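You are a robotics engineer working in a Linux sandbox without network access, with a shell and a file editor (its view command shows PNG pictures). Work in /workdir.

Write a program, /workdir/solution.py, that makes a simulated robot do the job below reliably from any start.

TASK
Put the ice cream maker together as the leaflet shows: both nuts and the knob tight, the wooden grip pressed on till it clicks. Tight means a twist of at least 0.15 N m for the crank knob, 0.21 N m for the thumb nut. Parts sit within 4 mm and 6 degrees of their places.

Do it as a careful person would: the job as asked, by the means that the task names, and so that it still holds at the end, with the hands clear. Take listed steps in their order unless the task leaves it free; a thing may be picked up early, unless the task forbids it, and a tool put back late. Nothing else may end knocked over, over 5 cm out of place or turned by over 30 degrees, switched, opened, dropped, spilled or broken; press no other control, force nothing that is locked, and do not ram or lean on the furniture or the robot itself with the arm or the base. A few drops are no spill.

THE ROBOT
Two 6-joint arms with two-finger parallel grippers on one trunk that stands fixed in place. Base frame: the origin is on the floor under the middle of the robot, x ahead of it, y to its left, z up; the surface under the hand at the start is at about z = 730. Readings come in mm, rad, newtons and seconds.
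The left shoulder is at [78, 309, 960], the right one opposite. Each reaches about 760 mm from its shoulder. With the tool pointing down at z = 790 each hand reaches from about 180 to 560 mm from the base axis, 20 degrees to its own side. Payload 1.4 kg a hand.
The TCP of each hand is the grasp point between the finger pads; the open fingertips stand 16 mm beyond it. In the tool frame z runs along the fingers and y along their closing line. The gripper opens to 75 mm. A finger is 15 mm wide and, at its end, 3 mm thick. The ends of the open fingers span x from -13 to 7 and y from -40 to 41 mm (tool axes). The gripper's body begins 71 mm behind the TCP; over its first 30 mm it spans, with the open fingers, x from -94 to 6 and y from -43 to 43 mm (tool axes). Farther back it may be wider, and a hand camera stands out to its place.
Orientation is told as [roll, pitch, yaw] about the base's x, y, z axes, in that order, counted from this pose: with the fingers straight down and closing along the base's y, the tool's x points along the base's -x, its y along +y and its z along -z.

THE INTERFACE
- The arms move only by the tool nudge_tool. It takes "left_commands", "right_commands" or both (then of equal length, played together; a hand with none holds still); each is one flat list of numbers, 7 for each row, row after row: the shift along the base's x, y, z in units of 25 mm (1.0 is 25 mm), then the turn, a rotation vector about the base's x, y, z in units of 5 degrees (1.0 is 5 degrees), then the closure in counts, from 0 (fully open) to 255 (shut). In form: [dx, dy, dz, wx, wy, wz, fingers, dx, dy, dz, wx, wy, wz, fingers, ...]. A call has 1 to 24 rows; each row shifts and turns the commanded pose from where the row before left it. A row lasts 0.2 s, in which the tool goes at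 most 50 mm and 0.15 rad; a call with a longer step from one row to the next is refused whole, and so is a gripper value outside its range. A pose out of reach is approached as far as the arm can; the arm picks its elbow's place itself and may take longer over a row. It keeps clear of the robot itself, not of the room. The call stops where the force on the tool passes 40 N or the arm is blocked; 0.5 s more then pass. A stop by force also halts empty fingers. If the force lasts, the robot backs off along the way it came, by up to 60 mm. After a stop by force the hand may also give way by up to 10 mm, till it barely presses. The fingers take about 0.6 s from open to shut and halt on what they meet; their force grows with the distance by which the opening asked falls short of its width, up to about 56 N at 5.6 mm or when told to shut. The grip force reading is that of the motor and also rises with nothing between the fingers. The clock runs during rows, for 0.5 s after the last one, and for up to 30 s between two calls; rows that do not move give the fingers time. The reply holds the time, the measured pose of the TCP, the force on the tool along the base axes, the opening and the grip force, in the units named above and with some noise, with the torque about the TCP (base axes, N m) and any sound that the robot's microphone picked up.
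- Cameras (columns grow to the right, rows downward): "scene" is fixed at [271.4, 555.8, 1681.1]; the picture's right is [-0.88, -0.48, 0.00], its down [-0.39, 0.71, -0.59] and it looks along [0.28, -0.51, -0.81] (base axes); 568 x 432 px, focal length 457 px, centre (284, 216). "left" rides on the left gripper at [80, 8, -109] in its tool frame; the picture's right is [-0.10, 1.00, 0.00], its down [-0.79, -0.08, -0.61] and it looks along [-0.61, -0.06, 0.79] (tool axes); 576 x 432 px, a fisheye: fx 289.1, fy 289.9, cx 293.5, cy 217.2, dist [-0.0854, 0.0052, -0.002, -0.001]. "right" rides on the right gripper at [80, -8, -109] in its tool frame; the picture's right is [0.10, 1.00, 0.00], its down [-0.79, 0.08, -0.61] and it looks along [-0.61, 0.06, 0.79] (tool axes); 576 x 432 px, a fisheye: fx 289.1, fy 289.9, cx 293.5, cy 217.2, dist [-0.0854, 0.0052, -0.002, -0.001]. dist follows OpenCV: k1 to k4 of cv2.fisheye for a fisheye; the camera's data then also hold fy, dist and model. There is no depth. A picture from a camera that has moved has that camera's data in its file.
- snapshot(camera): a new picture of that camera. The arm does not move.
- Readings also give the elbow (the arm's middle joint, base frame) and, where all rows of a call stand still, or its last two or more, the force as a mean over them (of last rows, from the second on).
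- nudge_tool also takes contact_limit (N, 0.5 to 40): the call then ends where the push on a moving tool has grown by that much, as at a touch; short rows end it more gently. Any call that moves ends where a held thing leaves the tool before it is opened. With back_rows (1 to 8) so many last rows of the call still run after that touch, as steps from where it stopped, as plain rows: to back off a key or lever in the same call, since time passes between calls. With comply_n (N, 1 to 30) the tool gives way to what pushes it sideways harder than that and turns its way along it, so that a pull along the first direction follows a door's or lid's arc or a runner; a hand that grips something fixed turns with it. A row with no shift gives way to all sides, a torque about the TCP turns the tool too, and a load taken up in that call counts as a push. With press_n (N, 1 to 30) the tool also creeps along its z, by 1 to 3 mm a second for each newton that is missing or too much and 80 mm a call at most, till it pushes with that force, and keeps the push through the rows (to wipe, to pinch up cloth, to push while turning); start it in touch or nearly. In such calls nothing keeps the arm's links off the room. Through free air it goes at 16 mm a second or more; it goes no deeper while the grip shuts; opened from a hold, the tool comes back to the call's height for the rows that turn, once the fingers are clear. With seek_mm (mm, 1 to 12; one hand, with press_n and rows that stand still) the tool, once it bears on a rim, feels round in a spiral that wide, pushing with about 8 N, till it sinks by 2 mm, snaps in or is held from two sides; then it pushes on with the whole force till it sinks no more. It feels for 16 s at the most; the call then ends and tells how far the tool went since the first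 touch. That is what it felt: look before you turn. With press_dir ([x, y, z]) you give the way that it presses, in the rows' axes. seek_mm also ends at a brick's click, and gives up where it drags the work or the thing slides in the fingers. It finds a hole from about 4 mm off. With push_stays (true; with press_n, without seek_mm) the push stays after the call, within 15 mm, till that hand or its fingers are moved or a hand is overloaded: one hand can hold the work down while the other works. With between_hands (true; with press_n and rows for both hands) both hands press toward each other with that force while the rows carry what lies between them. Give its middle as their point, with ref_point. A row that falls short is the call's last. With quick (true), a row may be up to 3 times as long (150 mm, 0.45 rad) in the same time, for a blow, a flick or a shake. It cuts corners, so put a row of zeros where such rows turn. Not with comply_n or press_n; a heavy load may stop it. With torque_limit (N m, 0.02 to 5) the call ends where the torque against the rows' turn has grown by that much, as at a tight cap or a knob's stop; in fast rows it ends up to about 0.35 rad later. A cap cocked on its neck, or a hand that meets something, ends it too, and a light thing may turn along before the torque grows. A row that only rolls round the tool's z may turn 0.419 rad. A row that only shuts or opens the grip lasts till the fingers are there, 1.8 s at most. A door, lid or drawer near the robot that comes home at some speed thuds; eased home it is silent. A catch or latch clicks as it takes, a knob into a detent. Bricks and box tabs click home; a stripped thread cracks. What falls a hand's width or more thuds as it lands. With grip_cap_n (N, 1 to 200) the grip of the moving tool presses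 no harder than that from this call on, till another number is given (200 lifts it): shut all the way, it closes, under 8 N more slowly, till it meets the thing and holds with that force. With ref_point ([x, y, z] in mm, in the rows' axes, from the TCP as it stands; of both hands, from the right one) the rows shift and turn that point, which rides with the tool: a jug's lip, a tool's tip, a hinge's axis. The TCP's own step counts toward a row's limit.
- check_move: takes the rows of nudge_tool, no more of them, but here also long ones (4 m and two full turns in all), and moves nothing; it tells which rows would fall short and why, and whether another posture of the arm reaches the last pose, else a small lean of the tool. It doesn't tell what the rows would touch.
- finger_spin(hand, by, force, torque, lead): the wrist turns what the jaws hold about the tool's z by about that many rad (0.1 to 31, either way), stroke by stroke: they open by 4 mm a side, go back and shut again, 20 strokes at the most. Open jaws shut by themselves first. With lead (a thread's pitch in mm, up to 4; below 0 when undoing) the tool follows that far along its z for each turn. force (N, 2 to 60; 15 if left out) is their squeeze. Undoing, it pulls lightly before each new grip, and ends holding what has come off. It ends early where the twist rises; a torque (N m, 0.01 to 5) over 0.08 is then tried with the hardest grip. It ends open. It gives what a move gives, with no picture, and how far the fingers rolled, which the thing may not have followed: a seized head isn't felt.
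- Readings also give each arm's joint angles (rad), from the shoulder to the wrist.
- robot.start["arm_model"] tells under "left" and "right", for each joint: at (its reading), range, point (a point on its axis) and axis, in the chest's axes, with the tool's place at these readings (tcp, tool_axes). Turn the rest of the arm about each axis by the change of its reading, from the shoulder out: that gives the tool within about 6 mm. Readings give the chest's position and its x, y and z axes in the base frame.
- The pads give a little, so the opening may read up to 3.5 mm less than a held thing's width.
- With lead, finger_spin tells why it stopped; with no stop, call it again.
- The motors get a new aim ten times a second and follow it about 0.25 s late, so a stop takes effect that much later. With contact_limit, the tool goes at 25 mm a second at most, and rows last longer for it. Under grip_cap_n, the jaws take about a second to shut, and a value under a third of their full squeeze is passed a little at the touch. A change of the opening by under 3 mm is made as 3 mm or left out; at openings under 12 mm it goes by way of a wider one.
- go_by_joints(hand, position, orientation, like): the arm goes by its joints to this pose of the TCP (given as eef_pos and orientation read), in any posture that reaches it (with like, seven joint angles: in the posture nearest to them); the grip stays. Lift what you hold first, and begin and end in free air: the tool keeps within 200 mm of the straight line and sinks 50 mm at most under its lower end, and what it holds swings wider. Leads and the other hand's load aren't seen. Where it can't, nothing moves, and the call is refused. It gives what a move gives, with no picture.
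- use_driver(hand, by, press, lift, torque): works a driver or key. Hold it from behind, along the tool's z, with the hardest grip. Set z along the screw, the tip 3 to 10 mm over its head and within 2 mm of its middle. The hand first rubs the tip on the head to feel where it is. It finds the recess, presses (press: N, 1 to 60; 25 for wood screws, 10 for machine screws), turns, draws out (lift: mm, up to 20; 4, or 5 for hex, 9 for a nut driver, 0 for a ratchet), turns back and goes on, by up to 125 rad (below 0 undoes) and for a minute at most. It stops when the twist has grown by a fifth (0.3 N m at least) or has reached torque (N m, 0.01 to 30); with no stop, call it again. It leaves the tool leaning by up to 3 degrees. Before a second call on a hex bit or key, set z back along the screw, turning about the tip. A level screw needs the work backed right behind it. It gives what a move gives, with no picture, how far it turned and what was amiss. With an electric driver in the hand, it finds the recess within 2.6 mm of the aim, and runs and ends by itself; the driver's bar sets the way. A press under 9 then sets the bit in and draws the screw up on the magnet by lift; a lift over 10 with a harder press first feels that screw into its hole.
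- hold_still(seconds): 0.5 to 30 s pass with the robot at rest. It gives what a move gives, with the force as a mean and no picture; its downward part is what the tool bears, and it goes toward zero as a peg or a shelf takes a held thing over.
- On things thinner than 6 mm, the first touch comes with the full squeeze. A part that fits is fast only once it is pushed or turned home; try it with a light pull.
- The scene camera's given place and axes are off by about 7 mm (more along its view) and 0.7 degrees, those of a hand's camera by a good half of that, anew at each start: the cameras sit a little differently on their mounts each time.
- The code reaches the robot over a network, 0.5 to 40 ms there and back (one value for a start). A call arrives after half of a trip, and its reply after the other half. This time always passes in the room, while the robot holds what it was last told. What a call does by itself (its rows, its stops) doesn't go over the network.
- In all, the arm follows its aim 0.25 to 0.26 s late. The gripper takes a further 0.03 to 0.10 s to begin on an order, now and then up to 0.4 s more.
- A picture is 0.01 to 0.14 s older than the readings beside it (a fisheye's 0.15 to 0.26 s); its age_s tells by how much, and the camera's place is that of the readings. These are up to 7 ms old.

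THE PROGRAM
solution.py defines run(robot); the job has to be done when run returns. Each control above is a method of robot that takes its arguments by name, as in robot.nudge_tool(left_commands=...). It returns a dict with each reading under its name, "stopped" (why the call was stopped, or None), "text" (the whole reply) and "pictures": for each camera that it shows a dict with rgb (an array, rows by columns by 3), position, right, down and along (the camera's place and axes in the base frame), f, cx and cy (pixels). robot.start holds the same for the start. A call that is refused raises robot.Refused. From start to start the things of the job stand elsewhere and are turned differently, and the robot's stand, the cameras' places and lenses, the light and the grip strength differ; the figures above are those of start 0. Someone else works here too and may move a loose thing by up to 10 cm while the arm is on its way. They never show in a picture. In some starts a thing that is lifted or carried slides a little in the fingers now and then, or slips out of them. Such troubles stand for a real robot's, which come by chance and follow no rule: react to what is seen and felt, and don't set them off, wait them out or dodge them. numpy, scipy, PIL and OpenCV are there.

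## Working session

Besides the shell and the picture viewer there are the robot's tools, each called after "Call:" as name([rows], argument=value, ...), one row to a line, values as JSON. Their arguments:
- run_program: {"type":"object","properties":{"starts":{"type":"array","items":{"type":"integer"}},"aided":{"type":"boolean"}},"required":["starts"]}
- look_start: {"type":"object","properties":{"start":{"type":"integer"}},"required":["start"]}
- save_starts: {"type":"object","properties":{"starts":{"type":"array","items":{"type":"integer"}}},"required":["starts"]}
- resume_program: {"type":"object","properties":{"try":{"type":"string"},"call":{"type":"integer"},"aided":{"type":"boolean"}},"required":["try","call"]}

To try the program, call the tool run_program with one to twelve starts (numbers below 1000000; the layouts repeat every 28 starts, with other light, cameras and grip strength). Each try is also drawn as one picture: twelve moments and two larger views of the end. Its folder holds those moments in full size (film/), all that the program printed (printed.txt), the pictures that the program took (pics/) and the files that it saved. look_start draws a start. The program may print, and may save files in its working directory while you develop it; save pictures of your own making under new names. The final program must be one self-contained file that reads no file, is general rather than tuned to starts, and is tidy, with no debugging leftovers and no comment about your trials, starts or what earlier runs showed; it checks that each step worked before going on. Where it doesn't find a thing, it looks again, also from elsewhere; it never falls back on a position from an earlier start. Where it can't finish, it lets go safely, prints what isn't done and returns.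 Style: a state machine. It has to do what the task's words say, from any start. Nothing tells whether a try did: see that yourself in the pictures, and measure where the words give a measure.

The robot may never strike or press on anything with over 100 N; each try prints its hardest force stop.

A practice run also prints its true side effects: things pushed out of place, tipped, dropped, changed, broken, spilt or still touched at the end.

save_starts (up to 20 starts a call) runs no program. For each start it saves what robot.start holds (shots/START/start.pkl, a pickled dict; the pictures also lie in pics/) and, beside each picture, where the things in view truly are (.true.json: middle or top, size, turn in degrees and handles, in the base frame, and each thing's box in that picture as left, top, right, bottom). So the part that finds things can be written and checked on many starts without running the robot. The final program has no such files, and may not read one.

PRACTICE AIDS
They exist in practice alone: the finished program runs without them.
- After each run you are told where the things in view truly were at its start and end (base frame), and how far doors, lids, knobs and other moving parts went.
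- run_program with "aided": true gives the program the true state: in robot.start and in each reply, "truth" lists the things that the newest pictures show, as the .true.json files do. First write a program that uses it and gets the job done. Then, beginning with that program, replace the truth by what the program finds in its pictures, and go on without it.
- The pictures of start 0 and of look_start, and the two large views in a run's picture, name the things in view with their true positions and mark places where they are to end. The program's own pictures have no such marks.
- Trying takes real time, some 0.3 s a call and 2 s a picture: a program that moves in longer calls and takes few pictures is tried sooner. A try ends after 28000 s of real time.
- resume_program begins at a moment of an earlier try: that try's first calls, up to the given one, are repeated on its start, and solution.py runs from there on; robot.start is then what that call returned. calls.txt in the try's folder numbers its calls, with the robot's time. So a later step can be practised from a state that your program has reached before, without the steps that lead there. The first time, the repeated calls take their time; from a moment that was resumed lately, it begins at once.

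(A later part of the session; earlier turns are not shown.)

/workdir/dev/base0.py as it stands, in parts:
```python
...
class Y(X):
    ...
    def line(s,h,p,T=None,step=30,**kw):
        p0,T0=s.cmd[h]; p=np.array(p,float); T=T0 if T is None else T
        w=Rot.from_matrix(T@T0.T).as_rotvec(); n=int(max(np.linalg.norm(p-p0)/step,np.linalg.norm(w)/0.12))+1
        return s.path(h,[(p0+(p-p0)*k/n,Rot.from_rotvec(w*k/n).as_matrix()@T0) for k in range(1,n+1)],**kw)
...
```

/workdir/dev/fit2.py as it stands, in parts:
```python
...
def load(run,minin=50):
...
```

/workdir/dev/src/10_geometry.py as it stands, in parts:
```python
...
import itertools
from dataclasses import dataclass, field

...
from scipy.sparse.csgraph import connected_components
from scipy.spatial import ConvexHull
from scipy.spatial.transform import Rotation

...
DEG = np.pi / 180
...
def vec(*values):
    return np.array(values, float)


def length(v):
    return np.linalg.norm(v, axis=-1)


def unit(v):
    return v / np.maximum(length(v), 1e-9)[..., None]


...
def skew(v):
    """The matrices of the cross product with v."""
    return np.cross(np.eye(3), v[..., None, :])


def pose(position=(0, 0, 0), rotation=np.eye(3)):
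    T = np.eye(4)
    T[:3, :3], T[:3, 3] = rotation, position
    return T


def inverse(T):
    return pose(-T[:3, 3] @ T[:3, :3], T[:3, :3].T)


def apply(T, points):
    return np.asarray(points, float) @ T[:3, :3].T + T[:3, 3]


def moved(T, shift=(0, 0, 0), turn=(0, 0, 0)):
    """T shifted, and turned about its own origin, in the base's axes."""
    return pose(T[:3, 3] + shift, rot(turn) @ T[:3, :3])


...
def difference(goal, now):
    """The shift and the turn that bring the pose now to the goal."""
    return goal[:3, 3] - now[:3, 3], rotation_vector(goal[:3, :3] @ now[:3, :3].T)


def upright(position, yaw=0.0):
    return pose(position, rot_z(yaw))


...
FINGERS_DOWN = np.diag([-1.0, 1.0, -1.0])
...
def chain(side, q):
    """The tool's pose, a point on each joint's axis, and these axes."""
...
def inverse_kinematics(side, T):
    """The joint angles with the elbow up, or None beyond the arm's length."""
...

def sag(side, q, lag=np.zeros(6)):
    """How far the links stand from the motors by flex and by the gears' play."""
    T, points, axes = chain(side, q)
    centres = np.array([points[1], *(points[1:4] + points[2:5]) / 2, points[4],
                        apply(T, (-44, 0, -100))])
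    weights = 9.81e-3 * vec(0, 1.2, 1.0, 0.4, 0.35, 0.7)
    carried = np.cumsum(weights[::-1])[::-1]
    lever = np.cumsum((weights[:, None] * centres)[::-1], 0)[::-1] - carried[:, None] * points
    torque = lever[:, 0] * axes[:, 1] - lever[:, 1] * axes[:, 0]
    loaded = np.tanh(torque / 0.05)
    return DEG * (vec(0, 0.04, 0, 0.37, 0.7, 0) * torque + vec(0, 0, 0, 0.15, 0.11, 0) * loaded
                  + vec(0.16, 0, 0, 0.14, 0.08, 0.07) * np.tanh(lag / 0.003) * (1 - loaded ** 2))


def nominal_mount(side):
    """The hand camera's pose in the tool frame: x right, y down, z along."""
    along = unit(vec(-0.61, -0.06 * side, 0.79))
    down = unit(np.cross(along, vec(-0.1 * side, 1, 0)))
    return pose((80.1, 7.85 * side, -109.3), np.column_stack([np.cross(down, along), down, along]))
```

View /workdir/v/a.png

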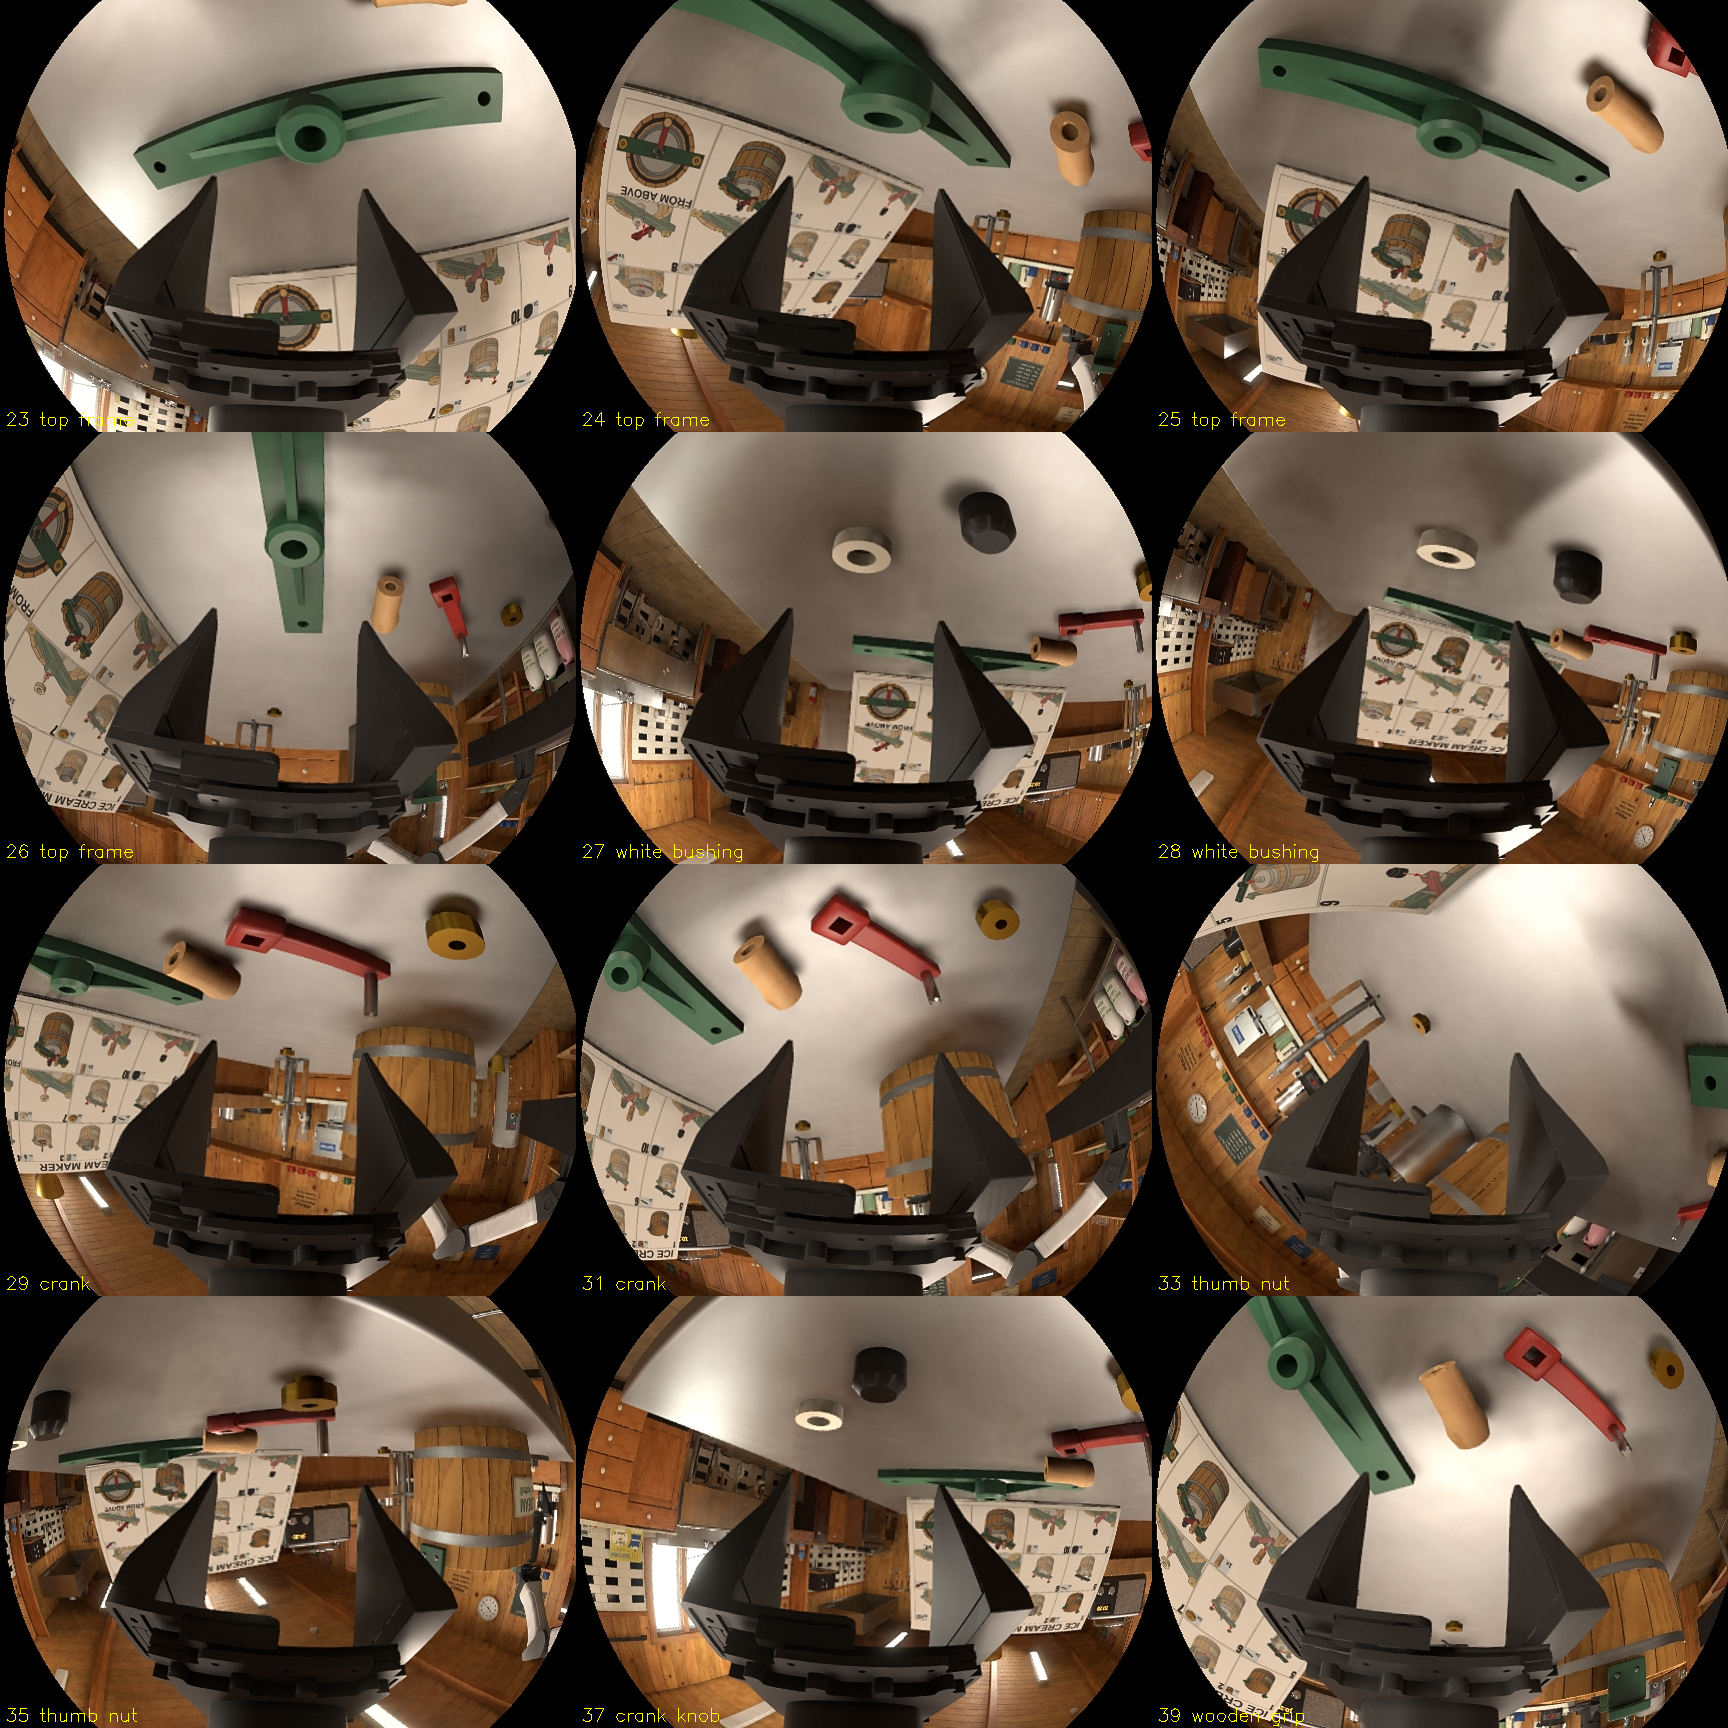

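```bash
cd /workdir; ls -la v/ | head -50; python3 - <<'E'
import json,glob
for s in range(28):
    T={}
    for c in ('scene','left','right'):
        d=json.load(open(f'shots/{s}/pics/000_{c}.true.json'))
        d=d if isinstance(d,list) else d['things']
        for t in d: T[(t['name'],tuple(t['centre']))]=t
    print(s,' '.join(f"{k[0].split()[-1][:5]}({t['centre'][0]:.0f},{t['centre'][1]:.0f}"+(f",{t['yaw']:.0f}°)" if k[0] in('wooden tub','top frame','crank','wooden grip','leaflet') else ')') for k,t in sorted(T.items())))
    if s==0: print({k[0]:t['size'] for k,t in T.items()})
E
```

```text
total 27096
drwxr-xr-x 2 agent agent    4096 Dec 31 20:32 .
drwxr-xr-x 8 agent agent    4096 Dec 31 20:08 ..
-rw-r--r-- 1 agent agent 4201164 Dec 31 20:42 a.png
-rw-r--r-- 1 agent agent 1754348 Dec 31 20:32 b.png
-rw-r--r-- 1 agent agent 1452661 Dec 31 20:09 l006.png
-rw-r--r-- 1 agent agent 1517622 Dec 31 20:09 l010.png
-rw-r--r-- 1 agent agent 1455753 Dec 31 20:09 l013.png
-rw-r--r-- 1 agent agent 1648359 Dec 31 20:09 l016.png
-rw-r--r-- 1 agent agent 1781926 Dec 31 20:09 l020.png
-rw-r--r-- 1 agent agent 1691471 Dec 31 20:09 l023.png
-rw-r--r-- 1 agent agent 2326179 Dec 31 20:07 m0.png
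-rw-r--r-- 1 agent agent 2402016 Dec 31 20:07 m12.png
-rw-r--r-- 1 agent agent 2647232 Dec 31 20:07 m18.png
-rw-r--r-- 1 agent agent 2406139 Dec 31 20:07 m24.png
-rw-r--r-- 1 agent agent 2426904 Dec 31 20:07 m6.png
0 lid(457,338) crank(443,-212,-79°) knob(339,-199) can(479,166) dashe(763,300) nut(441,50) nut(503,-407) frame(622,-325,-126°) bushi(374,75) grip(462,-54,128°) tub(705,93,-177°)
{'wooden tub': [248.0, 187.0, 201.0], 'cream can': [100.0, 100.0, 145.0], 'dasher': [89.0, 89.0, 224.0], 'can lid': [108.0, 108.0, 28.0], 'top frame': [248.0, 36.0, 28.0], 'white bushing': [30.0, 30.0, 9.0], 'crank': [94.0, 24.0, 36.0], 'thumb nut': [28.0, 28.0, 14.0], 'crank knob': [24.0, 24.0, 19.0], 'wooden grip': [26.0, 26.0, 52.0]}
1 lid(394,655) crank(403,-30,123°) knob(331,-170) can(428,446) dashe(706,438) nut(330,-37) nut(631,299) frame(541,-122,87°) bushi(368,-225) grip(474,-43,-89°) tub(386,239,-88°)
2 lid(316,394) crank(617,-175,62°) knob(362,8) can(319,215) dashe(551,471) nut(306,48) nut(321,-227) frame(535,-184,-96°) bushi(557,38) grip(439,-49,104°) tub(537,237,100°)
3 lid(370,385) crank(348,52,69°) knob(288,55) can(343,174) dashe(619,456) nut(418,-207) nut(442,-22) frame(513,-241,97°) bushi(326,-115) grip(423,-320,-4°) tub(628,211,-158°)
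4 lid(317,10) crank(297,-139,-80°) knob(209,-265) can(245,162) dashe(489,288) leafl(720,-297,-96°) nut(262,-275) nut(331,-416) frame(378,-248,-83°) bushi(529,-261) grip(413,-524,-32°) tub(547,87,9°)
5 lid(283,436) crank(325,-195,-119°) knob(367,-14) can(310,203) dashe(428,406) nut(465,-319) nut(518,-72) frame(434,-390,171°) bushi(259,84) grip(304,-290,-30°) tub(529,177,107°)
6 lid(349,594) crank(318,-209,-85°) knob(323,78) can(347,187) dashe(419,382) nut(264,-28) nut(433,-338) frame(465,-81,163°) bushi(422,-246) grip(491,-250,45°) tub(531,171,89°)
7 lid(356,401) crank(422,-369,-152°) knob(438,-303) can(376,177) dashe(576,382) nut(352,-127) nut(543,-369) frame(577,-197,89°) bushi(393,58) grip(445,-158,-143°) tub(626,126,-22°)
8 lid(308,324) crank(527,-141,86°) knob(266,-68) can(332,144) dashe(558,486) nut(273,-247) nut(475,-61) frame(414,-377,-180°) bushi(299,-120) grip(360,-316,-2°) tub(566,175,120°)
9 lid(281,494) crank(354,276,-27°) knob(237,26) can(247,144) dashe(452,563) leafl(655,-102,-102°) nut(252,-247) nut(342,-172) frame(424,1,75°) bushi(359,184) grip(420,-207,-48°) tub(574,305,32°)
10 lid(300,462) crank(359,11,-62°) knob(275,-307) can(353,247) dashe(494,451) nut(505,-180) nut(560,-7) frame(417,-206,-79°) bushi(281,10) grip(288,-119,-24°) tub(547,207,-83°)
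11 lid(400,508) crank(476,-145,-57°) knob(402,-202) can(341,147) dashe(550,426) nut(342,10) nut(558,-156) frame(377,-366,6°) bushi(421,-269) grip(285,-90,-37°) tub(623,147,169°)
12 lid(401,371) crank(389,-18,-56°) knob(534,-371) can(421,232) dashe(562,339) nut(392,-99) nut(445,-419) frame(637,-252,-99°) bushi(448,-280) grip(491,-183,-122°) tub(675,102,34°)
13 lid(307,474) crank(385,-219,168°) knob(598,-127) can(314,214) dashe(469,330) nut(339,105) nut(630,-29) frame(477,-143,-89°) bushi(412,-130) grip(372,-68,-26°) tub(534,132,1°)
14 lid(676,167) crank(279,-245,134°) knob(179,-75) can(725,-137) dashe(794,299) leafl(534,-470,-129°) nut(292,-164) nut(334,-98) frame(288,-419,-139°) bushi(427,-209) grip(369,-184,-148°) tub(447,20,149°)
15 lid(318,503) crank(315,-31,14°) knob(374,170) can(315,274) dashe(456,472) nut(399,58) nut(487,-57) frame(408,-252,-107°) bushi(597,-10) grip(602,-104,87°) tub(594,185,122°)
16 lid(339,365) crank(332,-375,-22°) knob(257,-158) can(299,194) dashe(511,239) nut(410,-89) nut(419,-194) frame(512,-238,107°) bushi(427,36) grip(329,-129,-63°) tub(617,43,90°)
17 lid(286,252) crank(611,-102,-86°) knob(368,10) can(424,167) dashe(429,294) nut(401,73) nut(472,-166) frame(287,-56,96°) bushi(369,-261) grip(539,-119,151°) tub(629,136,180°)
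18 lid(258,479) crank(343,217,-47°) knob(557,-207) can(409,374) dashe(604,439) nut(365,-179) nut(376,120) frame(429,-137,-95°) bushi(266,-16) grip(365,-313,147°) tub(603,149,109°)
19 lid(341,218) crank(397,24,173°) knob(291,10) can(392,444) dashe(585,438) nut(231,196) nut(361,96) frame(588,-79,68°) bushi(522,-266) grip(350,-251,-178°) tub(534,202,-96°)
20 lid(299,368) crank(282,-52,134°) knob(289,-164) can(313,168) dashe(507,469) nut(461,-206) nut(587,31) frame(601,-161,81°) bushi(328,-331) grip(377,-171,96°) tub(497,215,92°)
21 lid(481,453) crank(472,-140,179°) knob(559,-120) can(316,186) dashe(536,303) nut(383,-156) nut(389,-262) frame(533,-341,94°) bushi(450,39) grip(638,-208,-19°) tub(593,51,83°)
22 lid(466,471) crank(333,-6,165°) knob(421,21) can(591,317) dashe(363,148) nut(405,-189) nut(478,-150) frame(490,-326,81°) bushi(328,-226) grip(502,-30,23°) tub(622,118,-5°)
23 lid(312,496) crank(506,-15,-74°) knob(308,-166) can(305,160) dashe(379,306) nut(399,-356) nut(419,73) frame(568,-295,67°) bushi(598,32) grip(428,-27,-157°) tub(641,241,-120°)
24 lid(325,362) crank(274,-400,48°) knob(271,-161) can(333,148) dashe(522,371) nut(375,-207) nut(440,-204) frame(572,-200,85°) bushi(445,-96) grip(389,-340,47°) tub(538,81,-102°)
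25 lid(327,81) crank(432,-190,153°) knob(333,-95) can(310,383) dashe(487,441) nut(275,-42) nut(387,-82) frame(514,-291,-11°) bushi(519,-171) grip(307,-239,-64°) tub(539,132,-172°)
26 lid(380,456) crank(352,-326,-108°) knob(475,-455) can(384,226) dashe(588,416) nut(424,-64) nut(588,-132) frame(534,-295,-98°) bushi(433,-190) grip(358,-112,107°) tub(619,130,107°)
27 lid(465,448) crank(407,-111,-143°) knob(566,-317) can(423,242) dashe(711,231) nut(388,-281) nut(390,5) frame(649,-207,75°) bushi(502,-95) grip(454,-186,-6°) tub(573,52,8°)
```

View /workdir/v/l010.png

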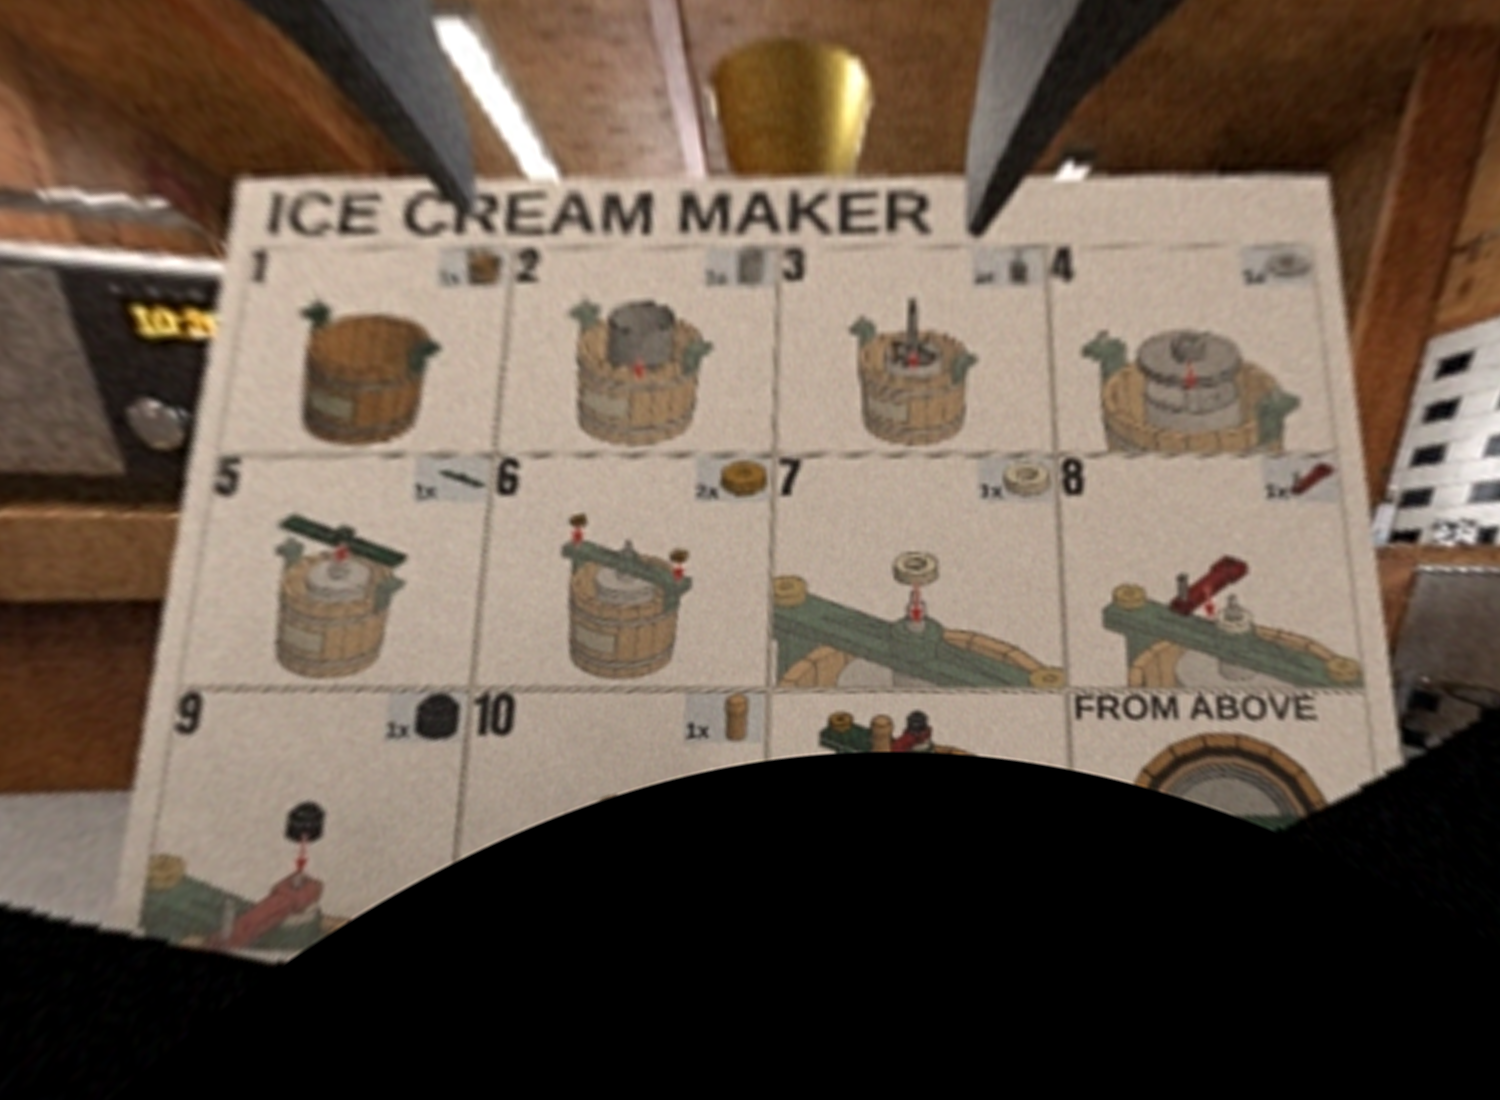

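```bash
cd /workdir; cat dev/e5.py; ls runs/010_start2; head -c 1500 runs/010_start2/printed.txt; python3 - <<'E'
import pickle,numpy as np
exec(open('dev/src/10_geometry.py').read())
np.set_printoptions(precision=2,suppress=True,linewidth=200)
for s in range(0,28,3):
    d=pickle.load(open(f'shots/{s}/start.pkl','rb')); print(s,d['left_eef_pos'],d['right_eef_pos'],d['left_joint angles'],d['right_joint angles'])
print(d['text'][:900])
X=[];Y=[];D=[]
for r in (1,5,10,25):
    for l in pickle.load(open(f'runs/007_start{r}/log.pkl','rb')):
        for h,side in (('left',1),('right',-1)):
            if l['hand']!=h: continue
            R=l['read']; q=np.delete(R[h+'_joint angles'],2); T,P,A=chain(side,q)
            J=np.vstack([np.cross(A,T[:3,3]-P).T/1000,A.T]); tau=J.T@np.r_[R[h+'_ft_force'],R[h+'_torque']]
            qc=inverse_kinematics(side,pose(*l['cmd'][h])); X.append(np.degrees(q-qc)); Y.append(tau)
            Tm=pose(R[h+'_eef_pos'],Rotation.from_euler('xyz',R[h+'_orientation']).as_matrix()@FINGERS_DOWN)
            D.append(np.r_[difference(Tm,T)[0],np.degrees(difference(Tm,T)[1])])
X=np.array(X);Y=np.array(Y);D=np.array(D); ok=abs(X).max(1)<3
print(len(X),ok.sum(),D.mean(0),D.std(0))
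for j in range(6):
    k=np.polyfit(Y[ok,j],X[ok,j],1); print(j,k,X[ok,j].std(),(X[ok,j]-np.polyval(k,Y[ok,j])).std())
E
```

```text
def run(robot):
    np.set_printoptions(precision=2,suppress=True,linewidth=200)
    x=Y(robot); h='right'; out=[]
    x.jgo('left',ik('left',np.array([250,500,1000.]),toolR('left',[250,500],0)))
    def meas(): return (ik(h,*x.pose(h))+q6(x.last,h))/2
    for p,pitch in [([400,-300,930],0),([520,-250,1050],0.7)]:
        p=np.array(p,float); q0=ik(h,p,toolR(h,p,pitch)); x.jgo(h,q0); a=0; rec=[]
        for d in [0.15]*12+[-0.15]*24+[0.15]*20:
            a+=d; x.path(h,[fk(h,q0+np.radians(a))]); rec.append(np.r_[a,np.degrees(meas()-q0)])
        for k in range(4):
            x.last=robot.hold_still(seconds=2); rec.append(np.r_[a,np.degrees(meas()-q0)])
        out.append(np.array(rec))
        rng=np.random.default_rng(0)
        for rep in (1,2):
          for k in range(4):
            q1=q0+rng.uniform(-.05,.05,6); x.jgo(h,q1); e0=np.degrees(meas()-q1)
            A=np.array([1.2,1.5,-1.5,1.5,1.2,1.2]); n=24//rep
            x.path(h,[fk(h,q1+np.radians(A*(1-0.8*i/(n-2))*(-1)**i*(i<n-1))) for i in range(n) for _ in range(rep)])
            print(rep,e0,np.degrees(meas()-q1),x.err(h)[0])
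    pickle.dump(out,open('fr.pkl','wb'))
calls.txt
film
film.png
fr.pkl
pics
printed.txt
solution.py
1 [-0.09  1.33  0.21  0.71 -0.77 -0.58] [ 0.01  0.18 -0.21  0.32  0.14 -0.09] [-0.6 -0.6 -0.2]
1 [ 0.05 -0.47 -0.74 -0.44  0.08  0.3 ] [ 0.07  0.04  0.31 -0.14  0.19  0.13] [-0.8 -0.1 -1.1]
1 [-0.22  1.11 -0.58  1.08 -0.13 -0.39] [ 0.04  0.23 -0.16  0.16  0.11  0.05] [-0.1 -0.2 -0.6]
1 [ 0.09 -0.69  0.62  0.26  0.54 -0.29] [ 0.06  0.25 -0.06 -0.08  0.14  0.19] [ 0.6  0.1 -1.3]
2 [-0.17  0.3   0.14 -0.92 -0.12  0.03] [ 0.01 -0.07  0.21  0.07  0.13  0.15] [-1.2 -0.2 -0.4]
2 [-0.11 -0.06  0.37  0.72  0.78  0.68] [ 0.01  0.39 -0.42  0.35  0.05  0.18] [ 0.4  0.1 -0.3]
2 [ 0.37 -0.03 -1.46  1.01 -0.12  0.11] [ 0.09  0.37  0.09 -0.23  0.09  0.17] [ 0.2  0.5 -2.5]
2 [ 0.15  1.11  0.12 -0.1   0.76 -0.01] [ 0.05  0.4  -0.21  0.02  0.1  -0.14] [ 0.5 -0.  -1.3]
1 [ 0.21  1.43  0.01  0.86 -0.49 -0.19] [ 0.    0.23 -0.21  0.22 -0.09  0.04] [ 0.2  0.2 -1. ]
1 [ 0.06 -1.01 -0.01 -0.8  -0.1   0.18] [-0.13  0.37 -0.2   0.04 -0.11  0.06] [ 0.9 -0.7 -1.7]
1 [-0.32  1.24 -0.51  0.77 -0.28 -0.34] [-0.03  0.49 -0.11 -0.07  0.12  0.17] [ 1.6 -0.1 -3. ]
1 [ 0.15 -0.85  1.29 -0.14  0.44 -0.33] [-0.06  0.15  0.18 -0.17  0.02 -0.05] [ 0.4 -0.5 -2.2]
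2 [-0.15  0.35 -0.66 -0.66 -0.06  0.02] [-0.25  0.47 -0.52  0.51 -0.13 -0.27] [ 0.4 -1.5 -0.9]
2 [-0.32  0.24  0.79  0.72  0.61  0.37] [-0.09  0.29 -0.07 -0.01 -0.16 -0.1 ] [ 0.7 -0.4 -1.8]
2 [ 0.2  -0.11 -1.12  0.82 -0.26 -0.11] [ 0.09  0.48 -0.3   0.21  0.28 -0.09] [ 0.7  0.1 -2.2]
2 [-0.33  1.78 -0.65 -0.06  0.76 -0.58] [-0.15  0.15  0.12 -0.04 -0.18  0.00 [279.2, 435.8, 1001.1] [288.1, -166.2, 1003.2] [-0.471, 0.098, 0.0, 1.642, 1.408, 1.583, -0.466] [0.45, 0.113, 0.0, 1.613, 1.407, 1.559, 0.447]
3 [294.8, 156.9, 1003.0] [259.3, -88.7, 1003.4] [0.473, 0.152, 0.0, 1.569, 1.412, 1.567, 0.468] [0.717, 0.183, 0.0, 1.529, 1.415, 1.573, 0.714]
6 [254.3, 472.5, 1002.3] [273.0, -451.3, 1025.9] [-0.623, 0.084, 0.0, 1.649, 1.405, 1.58, -0.62] [-0.531, 0.103, 0.0, 1.532, 1.494, 1.573, -0.527]
9 [274.7, 282.5, 1032.0] [271.1, -34.2, 1003.9] [0.059, -0.038, 0.0, 1.655, 1.518, 1.559, 0.058] [0.805, 0.374, 0.0, 1.283, 1.471, 1.566, 0.799]
12 [297.5, 156.6, 1003.2] [309.6, -124.2, 1003.8] [0.475, 0.161, 0.0, 1.559, 1.414, 1.578, 0.473] [0.534, 0.264, 0.0, 1.431, 1.435, 1.559, 0.534]
15 [245.0, 126.0, 1033.6] [307.2, -299.7, 1031.3] [0.654, 0.065, 0.0, 1.543, 1.52, 1.576, 0.651] [-0.005, 0.082, 0.0, 1.534, 1.517, 1.56, -0.005]
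18 [244.7, 482.6, 1002.2] [279.0, -441.7, 1001.0] [-0.663, 0.08, 0.0, 1.656, 1.405, 1.59, -0.658] [-0.49, 0.096, 0.0, 1.641, 1.398, 1.576, -0.489]
21 [277.5, 436.8, 1000.5] [298.2, -148.2, 1003.6] [-0.475, 0.098, 0.0, 1.646, 1.408, 1.587, -0.471] [0.487, 0.18, 0.0, 1.534, 1.417, 1.559, 0.485]
24 [266.3, 71.1, 1002.7] [311.4, -243.9, 1002.7] [0.745, 0.25, 0.0, 1.449, 1.429, 1.581, 0.74] [0.183, 0.096, 0.0, 1.632, 1.398, 1.562, 0.183]
27 [265.2, 73.9, 1003.6] [324.2, -224.6, 1003.2] [0.742, 0.239, 0.0, 1.461, 1.428, 1.58, 0.735] [0.236, 0.171, 0.0, 1.546, 1.419, 1.56, 0.234]
time: 0.0
left_eef_pos: [265.2, 73.9, 1003.6]
left_orientation: [-0.003, -0.017, -0.005]
left_ft_force: [-0.6, 0.2, 0.5]
left_torque: [-0.01, -0.03, 0.02]
left_gripper_width: 75.0
left_gripper_force: 0.1
left_joint angles: [0.742, 0.239, 0.0, 1.461, 1.428, 1.58, 0.735]
left_elbow: [120.9, 244.1, 1217.0]
right_eef_pos: [324.2, -224.6, 1003.2]
right_orientation: [0.011, -0.003, 0.0]
right_ft_force: [-1.0, 0.3, 0.3]
right_torque: [0.01, 0.01, 0.0]
right_gripper_width: 75.0
right_gripper_force: 0.0
right_joint angles: [0.236, 0.171, 0.0, 1.546, 1.419, 1.56, 0.234]
right_elbow: [123.0, -285.0, 1220.1]
chest position: [0.1, -0.1, 959.9]
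chest axes: [[1.0, -0.0004, 0.0], [0.0004, 1.0, 0.0], [0.0, 0.0, 1.0]]
188 148 [-0.02  0.04 -0.02  0.    0.02  0.01] [0.25 0.26 0.29 0.05 0.06 0.06]
0 [ 0.22 -0.02] 0.27358189214783823 0.2679918200160847
1 [-0.4  -0.29] 0.7396417847474123 0.7287480053927703
2 [0.84 0.08] 0.7113200531913815 0.5275714915217804
3 [-0.75  0.15] 0.650151927979699 0.5780871614555672
4 [-0.24  0.05] 0.5937501499031987 0.5931259809490133
5 [1.84 0.02] 0.4760266057018424 0.4610063944888157
```

```bash
cd /workdir; python3 - <<'E'
import pickle,numpy as np,cv2
L=pickle.load(open('runs/007_start1/log.pkl','rb'))
out=[]
for h in ('left','right'):
    S=np.array([l['pic']['rgb'] for l in L if l['hand']==h]).astype(float)
    m=np.median(S,0); m=(255*(m/255)**0.55).astype(np.uint8)
    im=cv2.resize(m[160:400,90:490,::-1],None,fx=4,fy=4,interpolation=cv2.INTER_CUBIC)
    for u in range(100,490,20): cv2.putText(im,str(u),((u-90)*4-10,12),0,0.4,(0,0,255),1); cv2.line(im,((u-90)*4+2,15),((u-90)*4+2,22),(0,0,255))
    for v in range(180,400,20): cv2.putText(im,str(v),(0,(v-160)*4+6),0,0.4,(0,0,255),1)
    out.append(im)
cv2.imwrite('v/a.png',out[1])
E
```

```text
(no output)
```

View /workdir/v/a.png

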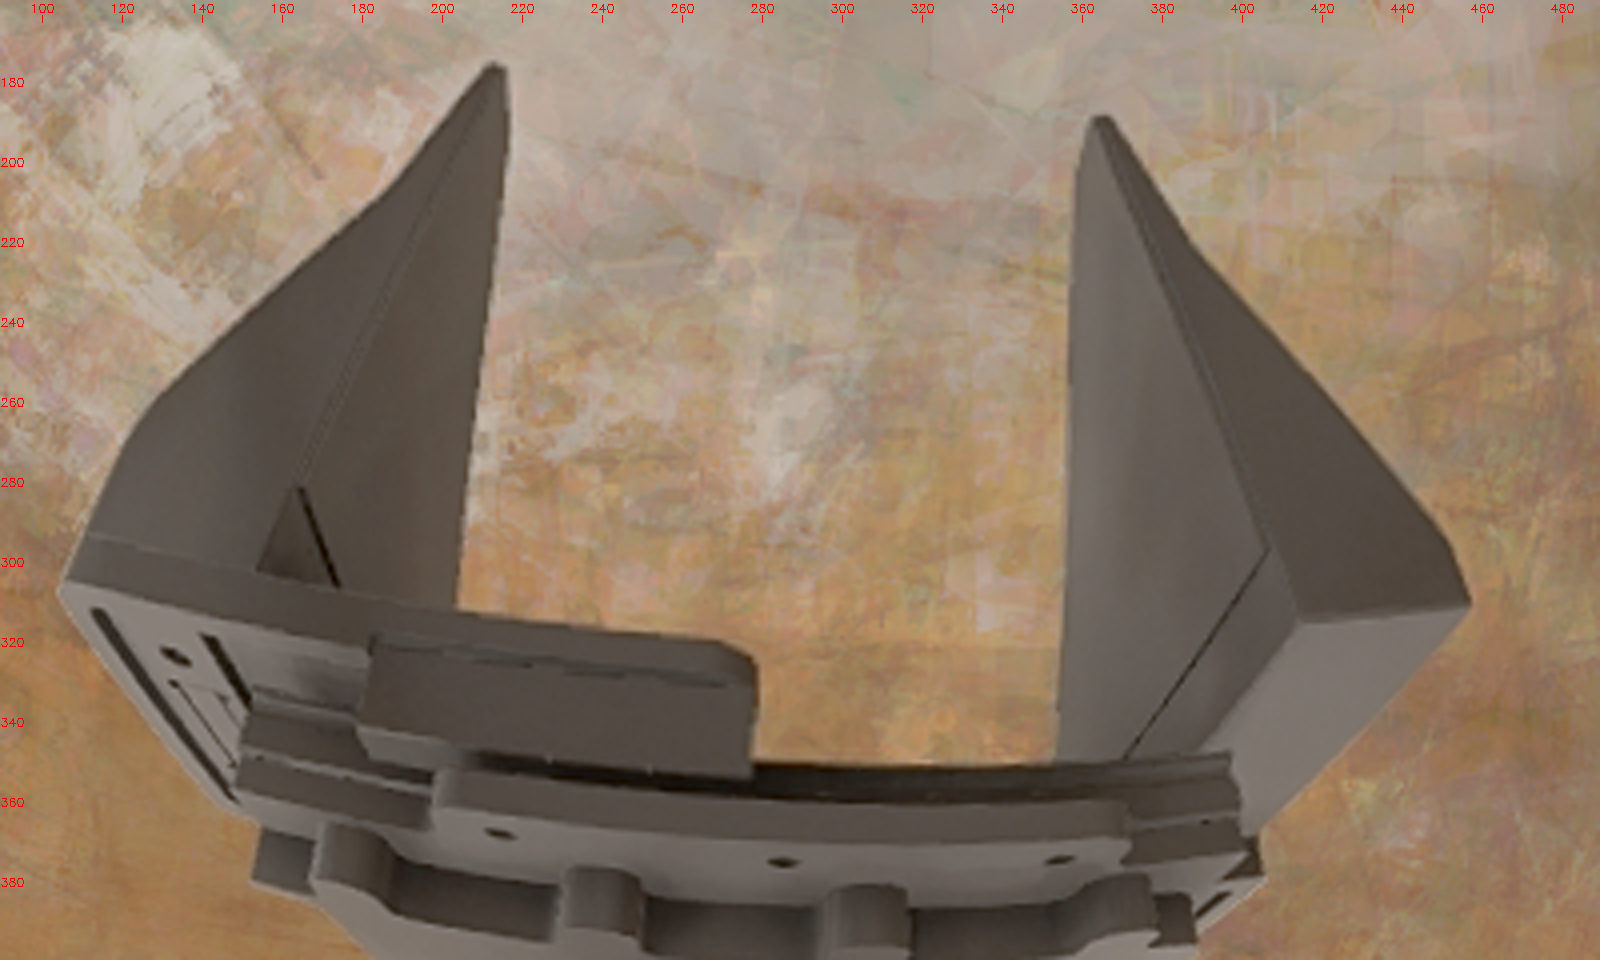

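```bash
cd /workdir/dev/src; python3 - <<'E'
s=open('10_geometry.py').read()
s=s.replace('''    along = unit(vec(-0.61, -0.06 * side, 0.79))
    down = unit(np.cross(along, vec(-0.1 * side, 1, 0)))''','''    along = unit(vec(-0.6082, -0.0597 * side, 0.7914))
    down = unit(np.cross(along, vec(-0.0976 * side, 0.9952, 0)))''')
s=s.replace("from scipy.spatial import ConvexHull\n","")
s=s.replace('''def sag(side''','''def jacobian(side, q, point):
    """The shift of a point on the hand, and its turn, for each joint."""
    _, points, axes = chain(side, q)
    return np.vstack([np.cross(axes, point - points).T, axes.T])


def sag(side''')
open('10_geometry.py','w').write(s)
E
cat > 20_meshes.py <<'E'


# ------------------------------------------------------------------ meshes

def loft(rings, hollow=False):
    """The solid through a row of rings. A hollow one joins its last ring to its first."""
    rings = np.array(rings, float)
    if not hollow:
        middles = rings[[0, -1]].mean(1, keepdims=True)
        ends = middles + 1e-4 * (rings[[0, -1]] - middles)
        rings = np.concatenate([ends[:1], rings, ends[1:]])
    a = np.arange(rings.size // 3).reshape(rings.shape[:2])
    b, d = np.roll(a, -1, 1), np.roll(a, -1, 0)
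    c = np.roll(b, -1, 0)
    faces = np.concatenate([np.stack([a, b, c], -1), np.stack([a, c, d], -1)]).reshape(-1, 3)
    vertices = rings.reshape(-1, 3)
    return vertices, faces if np.linalg.det(vertices[faces]).sum() > 0 else faces[:, ::-1]


def lathe(*profile, sides=36, hollow=False, x=0.0, phase=0.5):
    """A solid of revolution from (radius, height) pairs, its axis at x."""
    angles = (np.arange(sides) + phase) * 2 * np.pi / sides
    return loft([np.column_stack([x + r * np.cos(angles), r * np.sin(angles), np.full(sides, z)])
                 for r, z in profile], hollow)


def rectangle(xs, ys, z):
    return [(xs[0], ys[0], z), (xs[1], ys[0], z), (xs[1], ys[1], z), (xs[0], ys[1], z)]


def box(xs, ys, zs):
    return loft([rectangle(xs, ys, z) for z in zs])


def placed(T, solid):
    return apply(T, solid[0]), solid[1]


def around(count, *solids):
    """Copies of the solids, evenly turned about z."""
    return [placed(upright((0, 0, 0), 2 * np.pi * k / count), solid)
            for k in range(count) for solid in solids]


class Mesh:
    """Closed solids, with the edges that a camera can see of them."""

    def __init__(self, *solids):
        starts = np.cumsum([0] + [len(vertices) for vertices, _ in solids])
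        self.vertices = np.vstack([vertices for vertices, _ in solids])
        faces = np.vstack([faces + start for (_, faces), start in zip(solids, starts)])
        corners = self.vertices[faces]
        normals = np.cross(corners[:, 1] - corners[:, 0], corners[:, 2] - corners[:, 0])
        real = length(normals) > 0.05
        self.normals = unit(normals)
        self.levels = (self.normals * corners[:, 0]).sum(1)
        self.corners, self.real = corners, real
        sides = np.sort(np.stack([faces, np.roll(faces, 1, 1)], -1).reshape(-1, 2), 1)
        order = np.lexsort(sides.T)
        edges, beside = sides[order[::2]], order.reshape(-1, 2) // 3
        keep = real[beside].all(1)
        self.edges, self.beside = edges[keep], beside[keep]
        self.sharp = self.normals[self.beside].prod(1).sum(1) < np.cos(38 * DEG)

    def facing(self, eye):
        return self.normals @ eye > self.levels

    def outline(self, eye, step, most):
        """Points on the creases and contours seen from the eye, and their directions."""
        front = self.facing(eye)[self.beside]
        edges = self.edges[(front[:, 0] != front[:, 1]) | (self.sharp & front.any(1))]
        a, b = self.vertices[edges[:, 0]], self.vertices[edges[:, 1]]
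        spans = np.r_[0, np.cumsum(length(unit(a - eye) - unit(b - eye)))]
        count = int(np.clip(spans[-1] / step, 1, most))
        at = np.interp((np.arange(count) + 0.5) / count * spans[-1], spans, np.arange(len(spans)))
        index = at.astype(int)
        return a[index] + (at - index)[:, None] * (b - a)[index], unit(b - a)[index]

    def hides(self, eye, points):
        """Which of the points lie behind this mesh."""
        front = self.facing(eye) & self.real
        corners = (self.corners[front] - eye).astype(np.float32)
        rays = (points - eye).astype(np.float32)
        walls = np.cross(corners, np.roll(corners, 1, 1))
        within = (rays @ walls[:, 0].T >= 0) & (rays @ walls[:, 1].T >= 0)
        ray, face = np.nonzero(within & (rays @ walls[:, 2].T >= 0))
        normals = self.normals[front][face]
        share = (normals * corners[face, 0]).sum(1) / np.minimum((normals * rays[ray]).sum(1), -1e-6)
        hidden = np.zeros(len(points), bool)
        hidden[ray[(1 - share) * length(rays[ray]) > 1.0]] = True
        return hidden
E
cat > 30_pictures.py <<'E'


# ---------------------------------------------------------------- pictures

class Lens:
    """The fisheye of a hand camera."""

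    def __init__(self, shot):
        self.focus = 1.001 * vec(shot["f"], shot["fy"])
        self.centre = vec(shot["cx"] + 0.6, shot["cy"] + 0.5)
        self.size = shot["rgb"].shape[:2]
        self.terms = [*np.array(shot["dist"])[::-1], 1.0]

    def bend(self, angle):
        return angle * np.polyval(np.array(self.terms, angle.dtype), angle * angle)

    def project(self, points):
        radius = np.hypot(points[..., 0], points[..., 1]) + 1e-9
        scale = self.bend(np.minimum(np.arctan2(radius, points[..., 2]), 1.6)) / radius
        return points[..., :2] * scale[..., None] * self.focus + self.centre

    def rays(self, pixels):
        plane = (pixels - self.centre) / self.focus
        angles = np.linspace(0, 1.6, 2000)
        angle = np.interp(length(plane), self.bend(angles), angles)[..., None]
        return np.concatenate([unit(plane) * np.sin(angle), np.cos(angle)], -1)

    def covers(self, pixels):
        inside = (pixels > 3) & (pixels < vec(*self.size[::-1]) - 4)
        return inside.all(-1) & (length(pixels - self.centre) < 278)


def read(image, pixels):
    """The image's values at a table of pixel places."""
    return cv2.remap(image, pixels.astype(np.float32), None, cv2.INTER_LINEAR)


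def slopes_of(image):
    return [cv2.Scharr(image, -1, *way, scale=1 / 32) for way in ((1, 0), (0, 1))]


def grain_of(slopes):
    """The edges as vectors of twice their angle, of a length that levels off at 1."""
    dx, dy = slopes
    grain = np.stack([(dx * dx - dy * dy).sum(-1), 2 * (dx * dy).sum(-1)], -1)
    return grain / (length(grain)[..., None] + 4.0 ** 2)


def doubled(normals):
    return np.stack([normals[..., 0] ** 2 - normals[..., 1] ** 2,
                     2 * normals[..., 0] * normals[..., 1]], -1)


@dataclass(eq=False)
class Picture:
    rgb: np.ndarray
    lens: Lens
    side: int
    joints: np.ndarray
    opening: float
    tool: np.ndarray
    camera: np.ndarray

    @cached_property
    def tones(self):
        """The colours, smoothed and with the dark ones spread out."""
        return cv2.GaussianBlur(255 * (self.rgb.astype(np.float32) / 255 + 0.02) ** 0.65, (0, 0), 0.7)

    @property
    def eye(self):
        return self.camera[:3, 3]

    def project(self, points):
        return self.lens.project(apply(inverse(self.camera), points))

    def sees(self, points, scenery):
        """Which points are in the picture and hidden by no (mesh, pose) of the scenery."""
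        seen = self.lens.covers(self.project(points))
        for mesh, T in scenery:
            local = inverse(T)
            seen[seen] = ~mesh.hides(apply(local, self.eye), apply(local, points[seen]))
        return seen
E
cat > 40_fitting.py <<'E'


# ------------------------------------------------- fitting meshes to pictures

def spread(shift=0.0, rise=0.0, tilt=0.0, spin=0.0):
    """The covariance of a pose, from mm and degrees."""
    return np.diag((vec(shift, shift, rise, tilt * DEG, tilt * DEG, spin * DEG) + 1e-5) ** 2)


@dataclass
class Fit:
    pose: np.ndarray
    support: float = 0.0
    count: int = 0
    covariance: np.ndarray = None


class Trace:
    """The outline of a mesh in one picture, and how it moves with the mesh's pose."""

    def __init__(self, mesh, T, picture, scenery, most):
        self.picture = picture
        eye = apply(inverse(T), picture.eye)
        points, directions = mesh.outline(eye, 0.008, most)
        keep = ~mesh.hides(eye, points)
        points, directions = apply(T, points[keep]), directions[keep] @ T[:3, :3].T
        sight = points - picture.eye
        aside = 0.008 * length(sight)[:, None] * unit(np.cross(sight, directions))
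        keep = picture.sees(np.vstack([points + aside, points - aside]), scenery).reshape(2, -1).all(0)
        self.points, directions = points[keep], directions[keep]
        self.pixels = picture.project(self.points)
        flow = np.stack([picture.project(self.points + 0.01 * axis) - self.pixels
                         for axis in np.eye(3)], -1) / 0.01
        self.normals = unit(np.einsum("nij,nj->ni", flow, directions))[:, ::-1] * (1, -1)
        self.flow = np.concatenate([flow, -flow @ skew(self.points - T[:3, 3])], -1)
        self.rates = np.einsum("ni,nij->nj", self.normals, self.flow)

    def supports(self, changes, blur):
        """How well the outline lies on edges after each of these changes of the pose."""
        grain = cv2.GaussianBlur(grain_of(slopes_of(self.picture.tones)), (0, 0), blur)
        pixels = self.pixels + (changes @ self.flow.reshape(-1, 6).T).reshape(len(changes), -1, 2)
        return np.einsum("kni,ni->k", read(grain, pixels), doubled(self.normals))

    def peaks(self, reach):
        """The places of the edges across the outline, and their strengths."""
        steps = np.arange(-reach - 1, reach + 1.01, 0.5)
        across = self.pixels[:, None] + steps[:, None] * self.normals[:, None]
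        along = self.normals[:, None, ::-1] * (1, -1)
        strips = [read(self.picture.tones, across + k * along) for k in (-1.2, 0, 1.2)]
        mean = sum(strips) / 3
        slope = length(mean[:, 2:] - mean[:, :-2])
        askew = length(strips[2] - strips[0])[:, 2:-2] / 2.4
        before, here, after = slope[:, :-2], slope[:, 1:-1], slope[:, 2:]
        places = steps[2:-2] + 0.25 * (after - before) / np.maximum(2 * here - before - after, 1e-6)
        peak = (here > before) & (here >= after)
        return np.where(peak, places, 99), peak * here ** 2 / (here ** 2 + 4.0 ** 2 + 6 * askew ** 2)


def traces_of(mesh, T, pictures, scenery, most):
    traces = [Trace(mesh, T, picture, [*scenery, *fingers_in(picture, mesh)], most)
              for picture in pictures]
    return [trace for trace in traces if len(trace.pixels) > 3]


def refine(mesh, prior, T, doubt, pictures, scenery, reaches=(4, 2.5, 2)):
    """Draws the mesh's outline onto the nearest edges, from the pose T on."""
    stiffness, result = np.linalg.inv(doubt), Fit(prior, covariance=doubt)
    for reach in reaches:
        traces = traces_of(mesh, T, pictures, scenery, 700)
        if not traces:
            break
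        places, strengths = map(np.vstack, zip(*[trace.peaks(reach) for trace in traces]))
        rates, rows = np.vstack([trace.rates for trace in traces]), np.arange(len(places))
        gone, change = np.concatenate(difference(T, prior)), np.zeros(6)
        for width in np.geomspace(reach / 2, max(reach / 4, 0.6), 6):
            misses = places - (rates @ change)[:, None]
            likely = strengths * np.exp(-0.5 * (misses / width) ** 2)
            best = likely.argmax(1)
            weighted = rates.T * likely[rows, best]
            information = stiffness + weighted @ rates
            change = np.linalg.solve(information, weighted @ places[rows, best] - stiffness @ gone)
        T = moved(T, change[:3], change[3:])
        result = Fit(T, likely.max(1).mean(), len(rows), np.linalg.inv(information))
    return result


def fit(mesh, prior, doubt, pictures, scenery=()):
    """The pose near the prior, within the covariance doubt, that suits the pictures best."""
    draws = np.random.default_rng(0).normal(size=(1500, 6)) * np.linspace(0, 1.5, 1500)[:, None]
    changes = draws @ np.linalg.cholesky(doubt).T
    traces = traces_of(mesh, prior, pictures, scenery, 250)
    if not traces:
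        return Fit(prior, covariance=doubt)
    scores = sum(trace.supports(changes, 1.3) for trace in traces)
    rates = np.vstack([trace.rates for trace in traces])
    results = []
    while len(results) < 3 and np.isfinite(scores.max()):
        change = changes[scores.argmax()]
        results.append(refine(mesh, prior, moved(prior, change[:3], change[3:]), doubt, pictures, scenery))
        scores[np.abs((changes - change) @ rates.T).mean(1) < 2.5] = -np.inf
    return max(results, key=lambda result: result.support)
E
cd /workdir; sed -i 's/^from dataclasses import dataclass, field/from dataclasses import dataclass, field\nfrom functools import cached_property, lru_cache/' dev/src/10_geometry.py
python3 - <<'E'
import pickle,numpy as np,glob
for f in sorted(glob.glob('/workdir/dev/src/*.py')): exec(open(f).read())
np.set_printoptions(precision=1,suppress=True,linewidth=200)
L=pickle.load(open('runs/008_start2/log.pkl','rb'))
print({k:v for k,v in L[0]['pic'].items() if k!='rgb'})
out=[]
for l in L[:5]:
    m=l['pic']['rgb'].astype(float); m=(255*(m/255)**0.55).astype(np.uint8); print(l['read']['right_gripper_width'])
    out.append(cv2.resize(m[160:380,100:480,::-1],None,fx=2.2,fy=2.2,interpolation=cv2.INTER_CUBIC))
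cv2.imwrite('v/a.png',np.vstack([np.hstack(out[1:3]),np.hstack(out[3:5])]))
E
```

```text
{'position': array([ 340.8, -226.9,  973.6]), 'right': array([-0.4,  0.9,  0. ]), 'down': array([0.8, 0.3, 0.5]), 'along': array([ 0.4,  0.2, -0.9]), 'f': 289.1, 'cx': 293.5, 'cy': 217.2, 'fy': 289.9, 'dist': array([-0.1,  0. , -0. , -0. ]), 'model': 'fisheye', 'age_s': 0.241}
75.1
51.0
27.9
12.9
0.0
```

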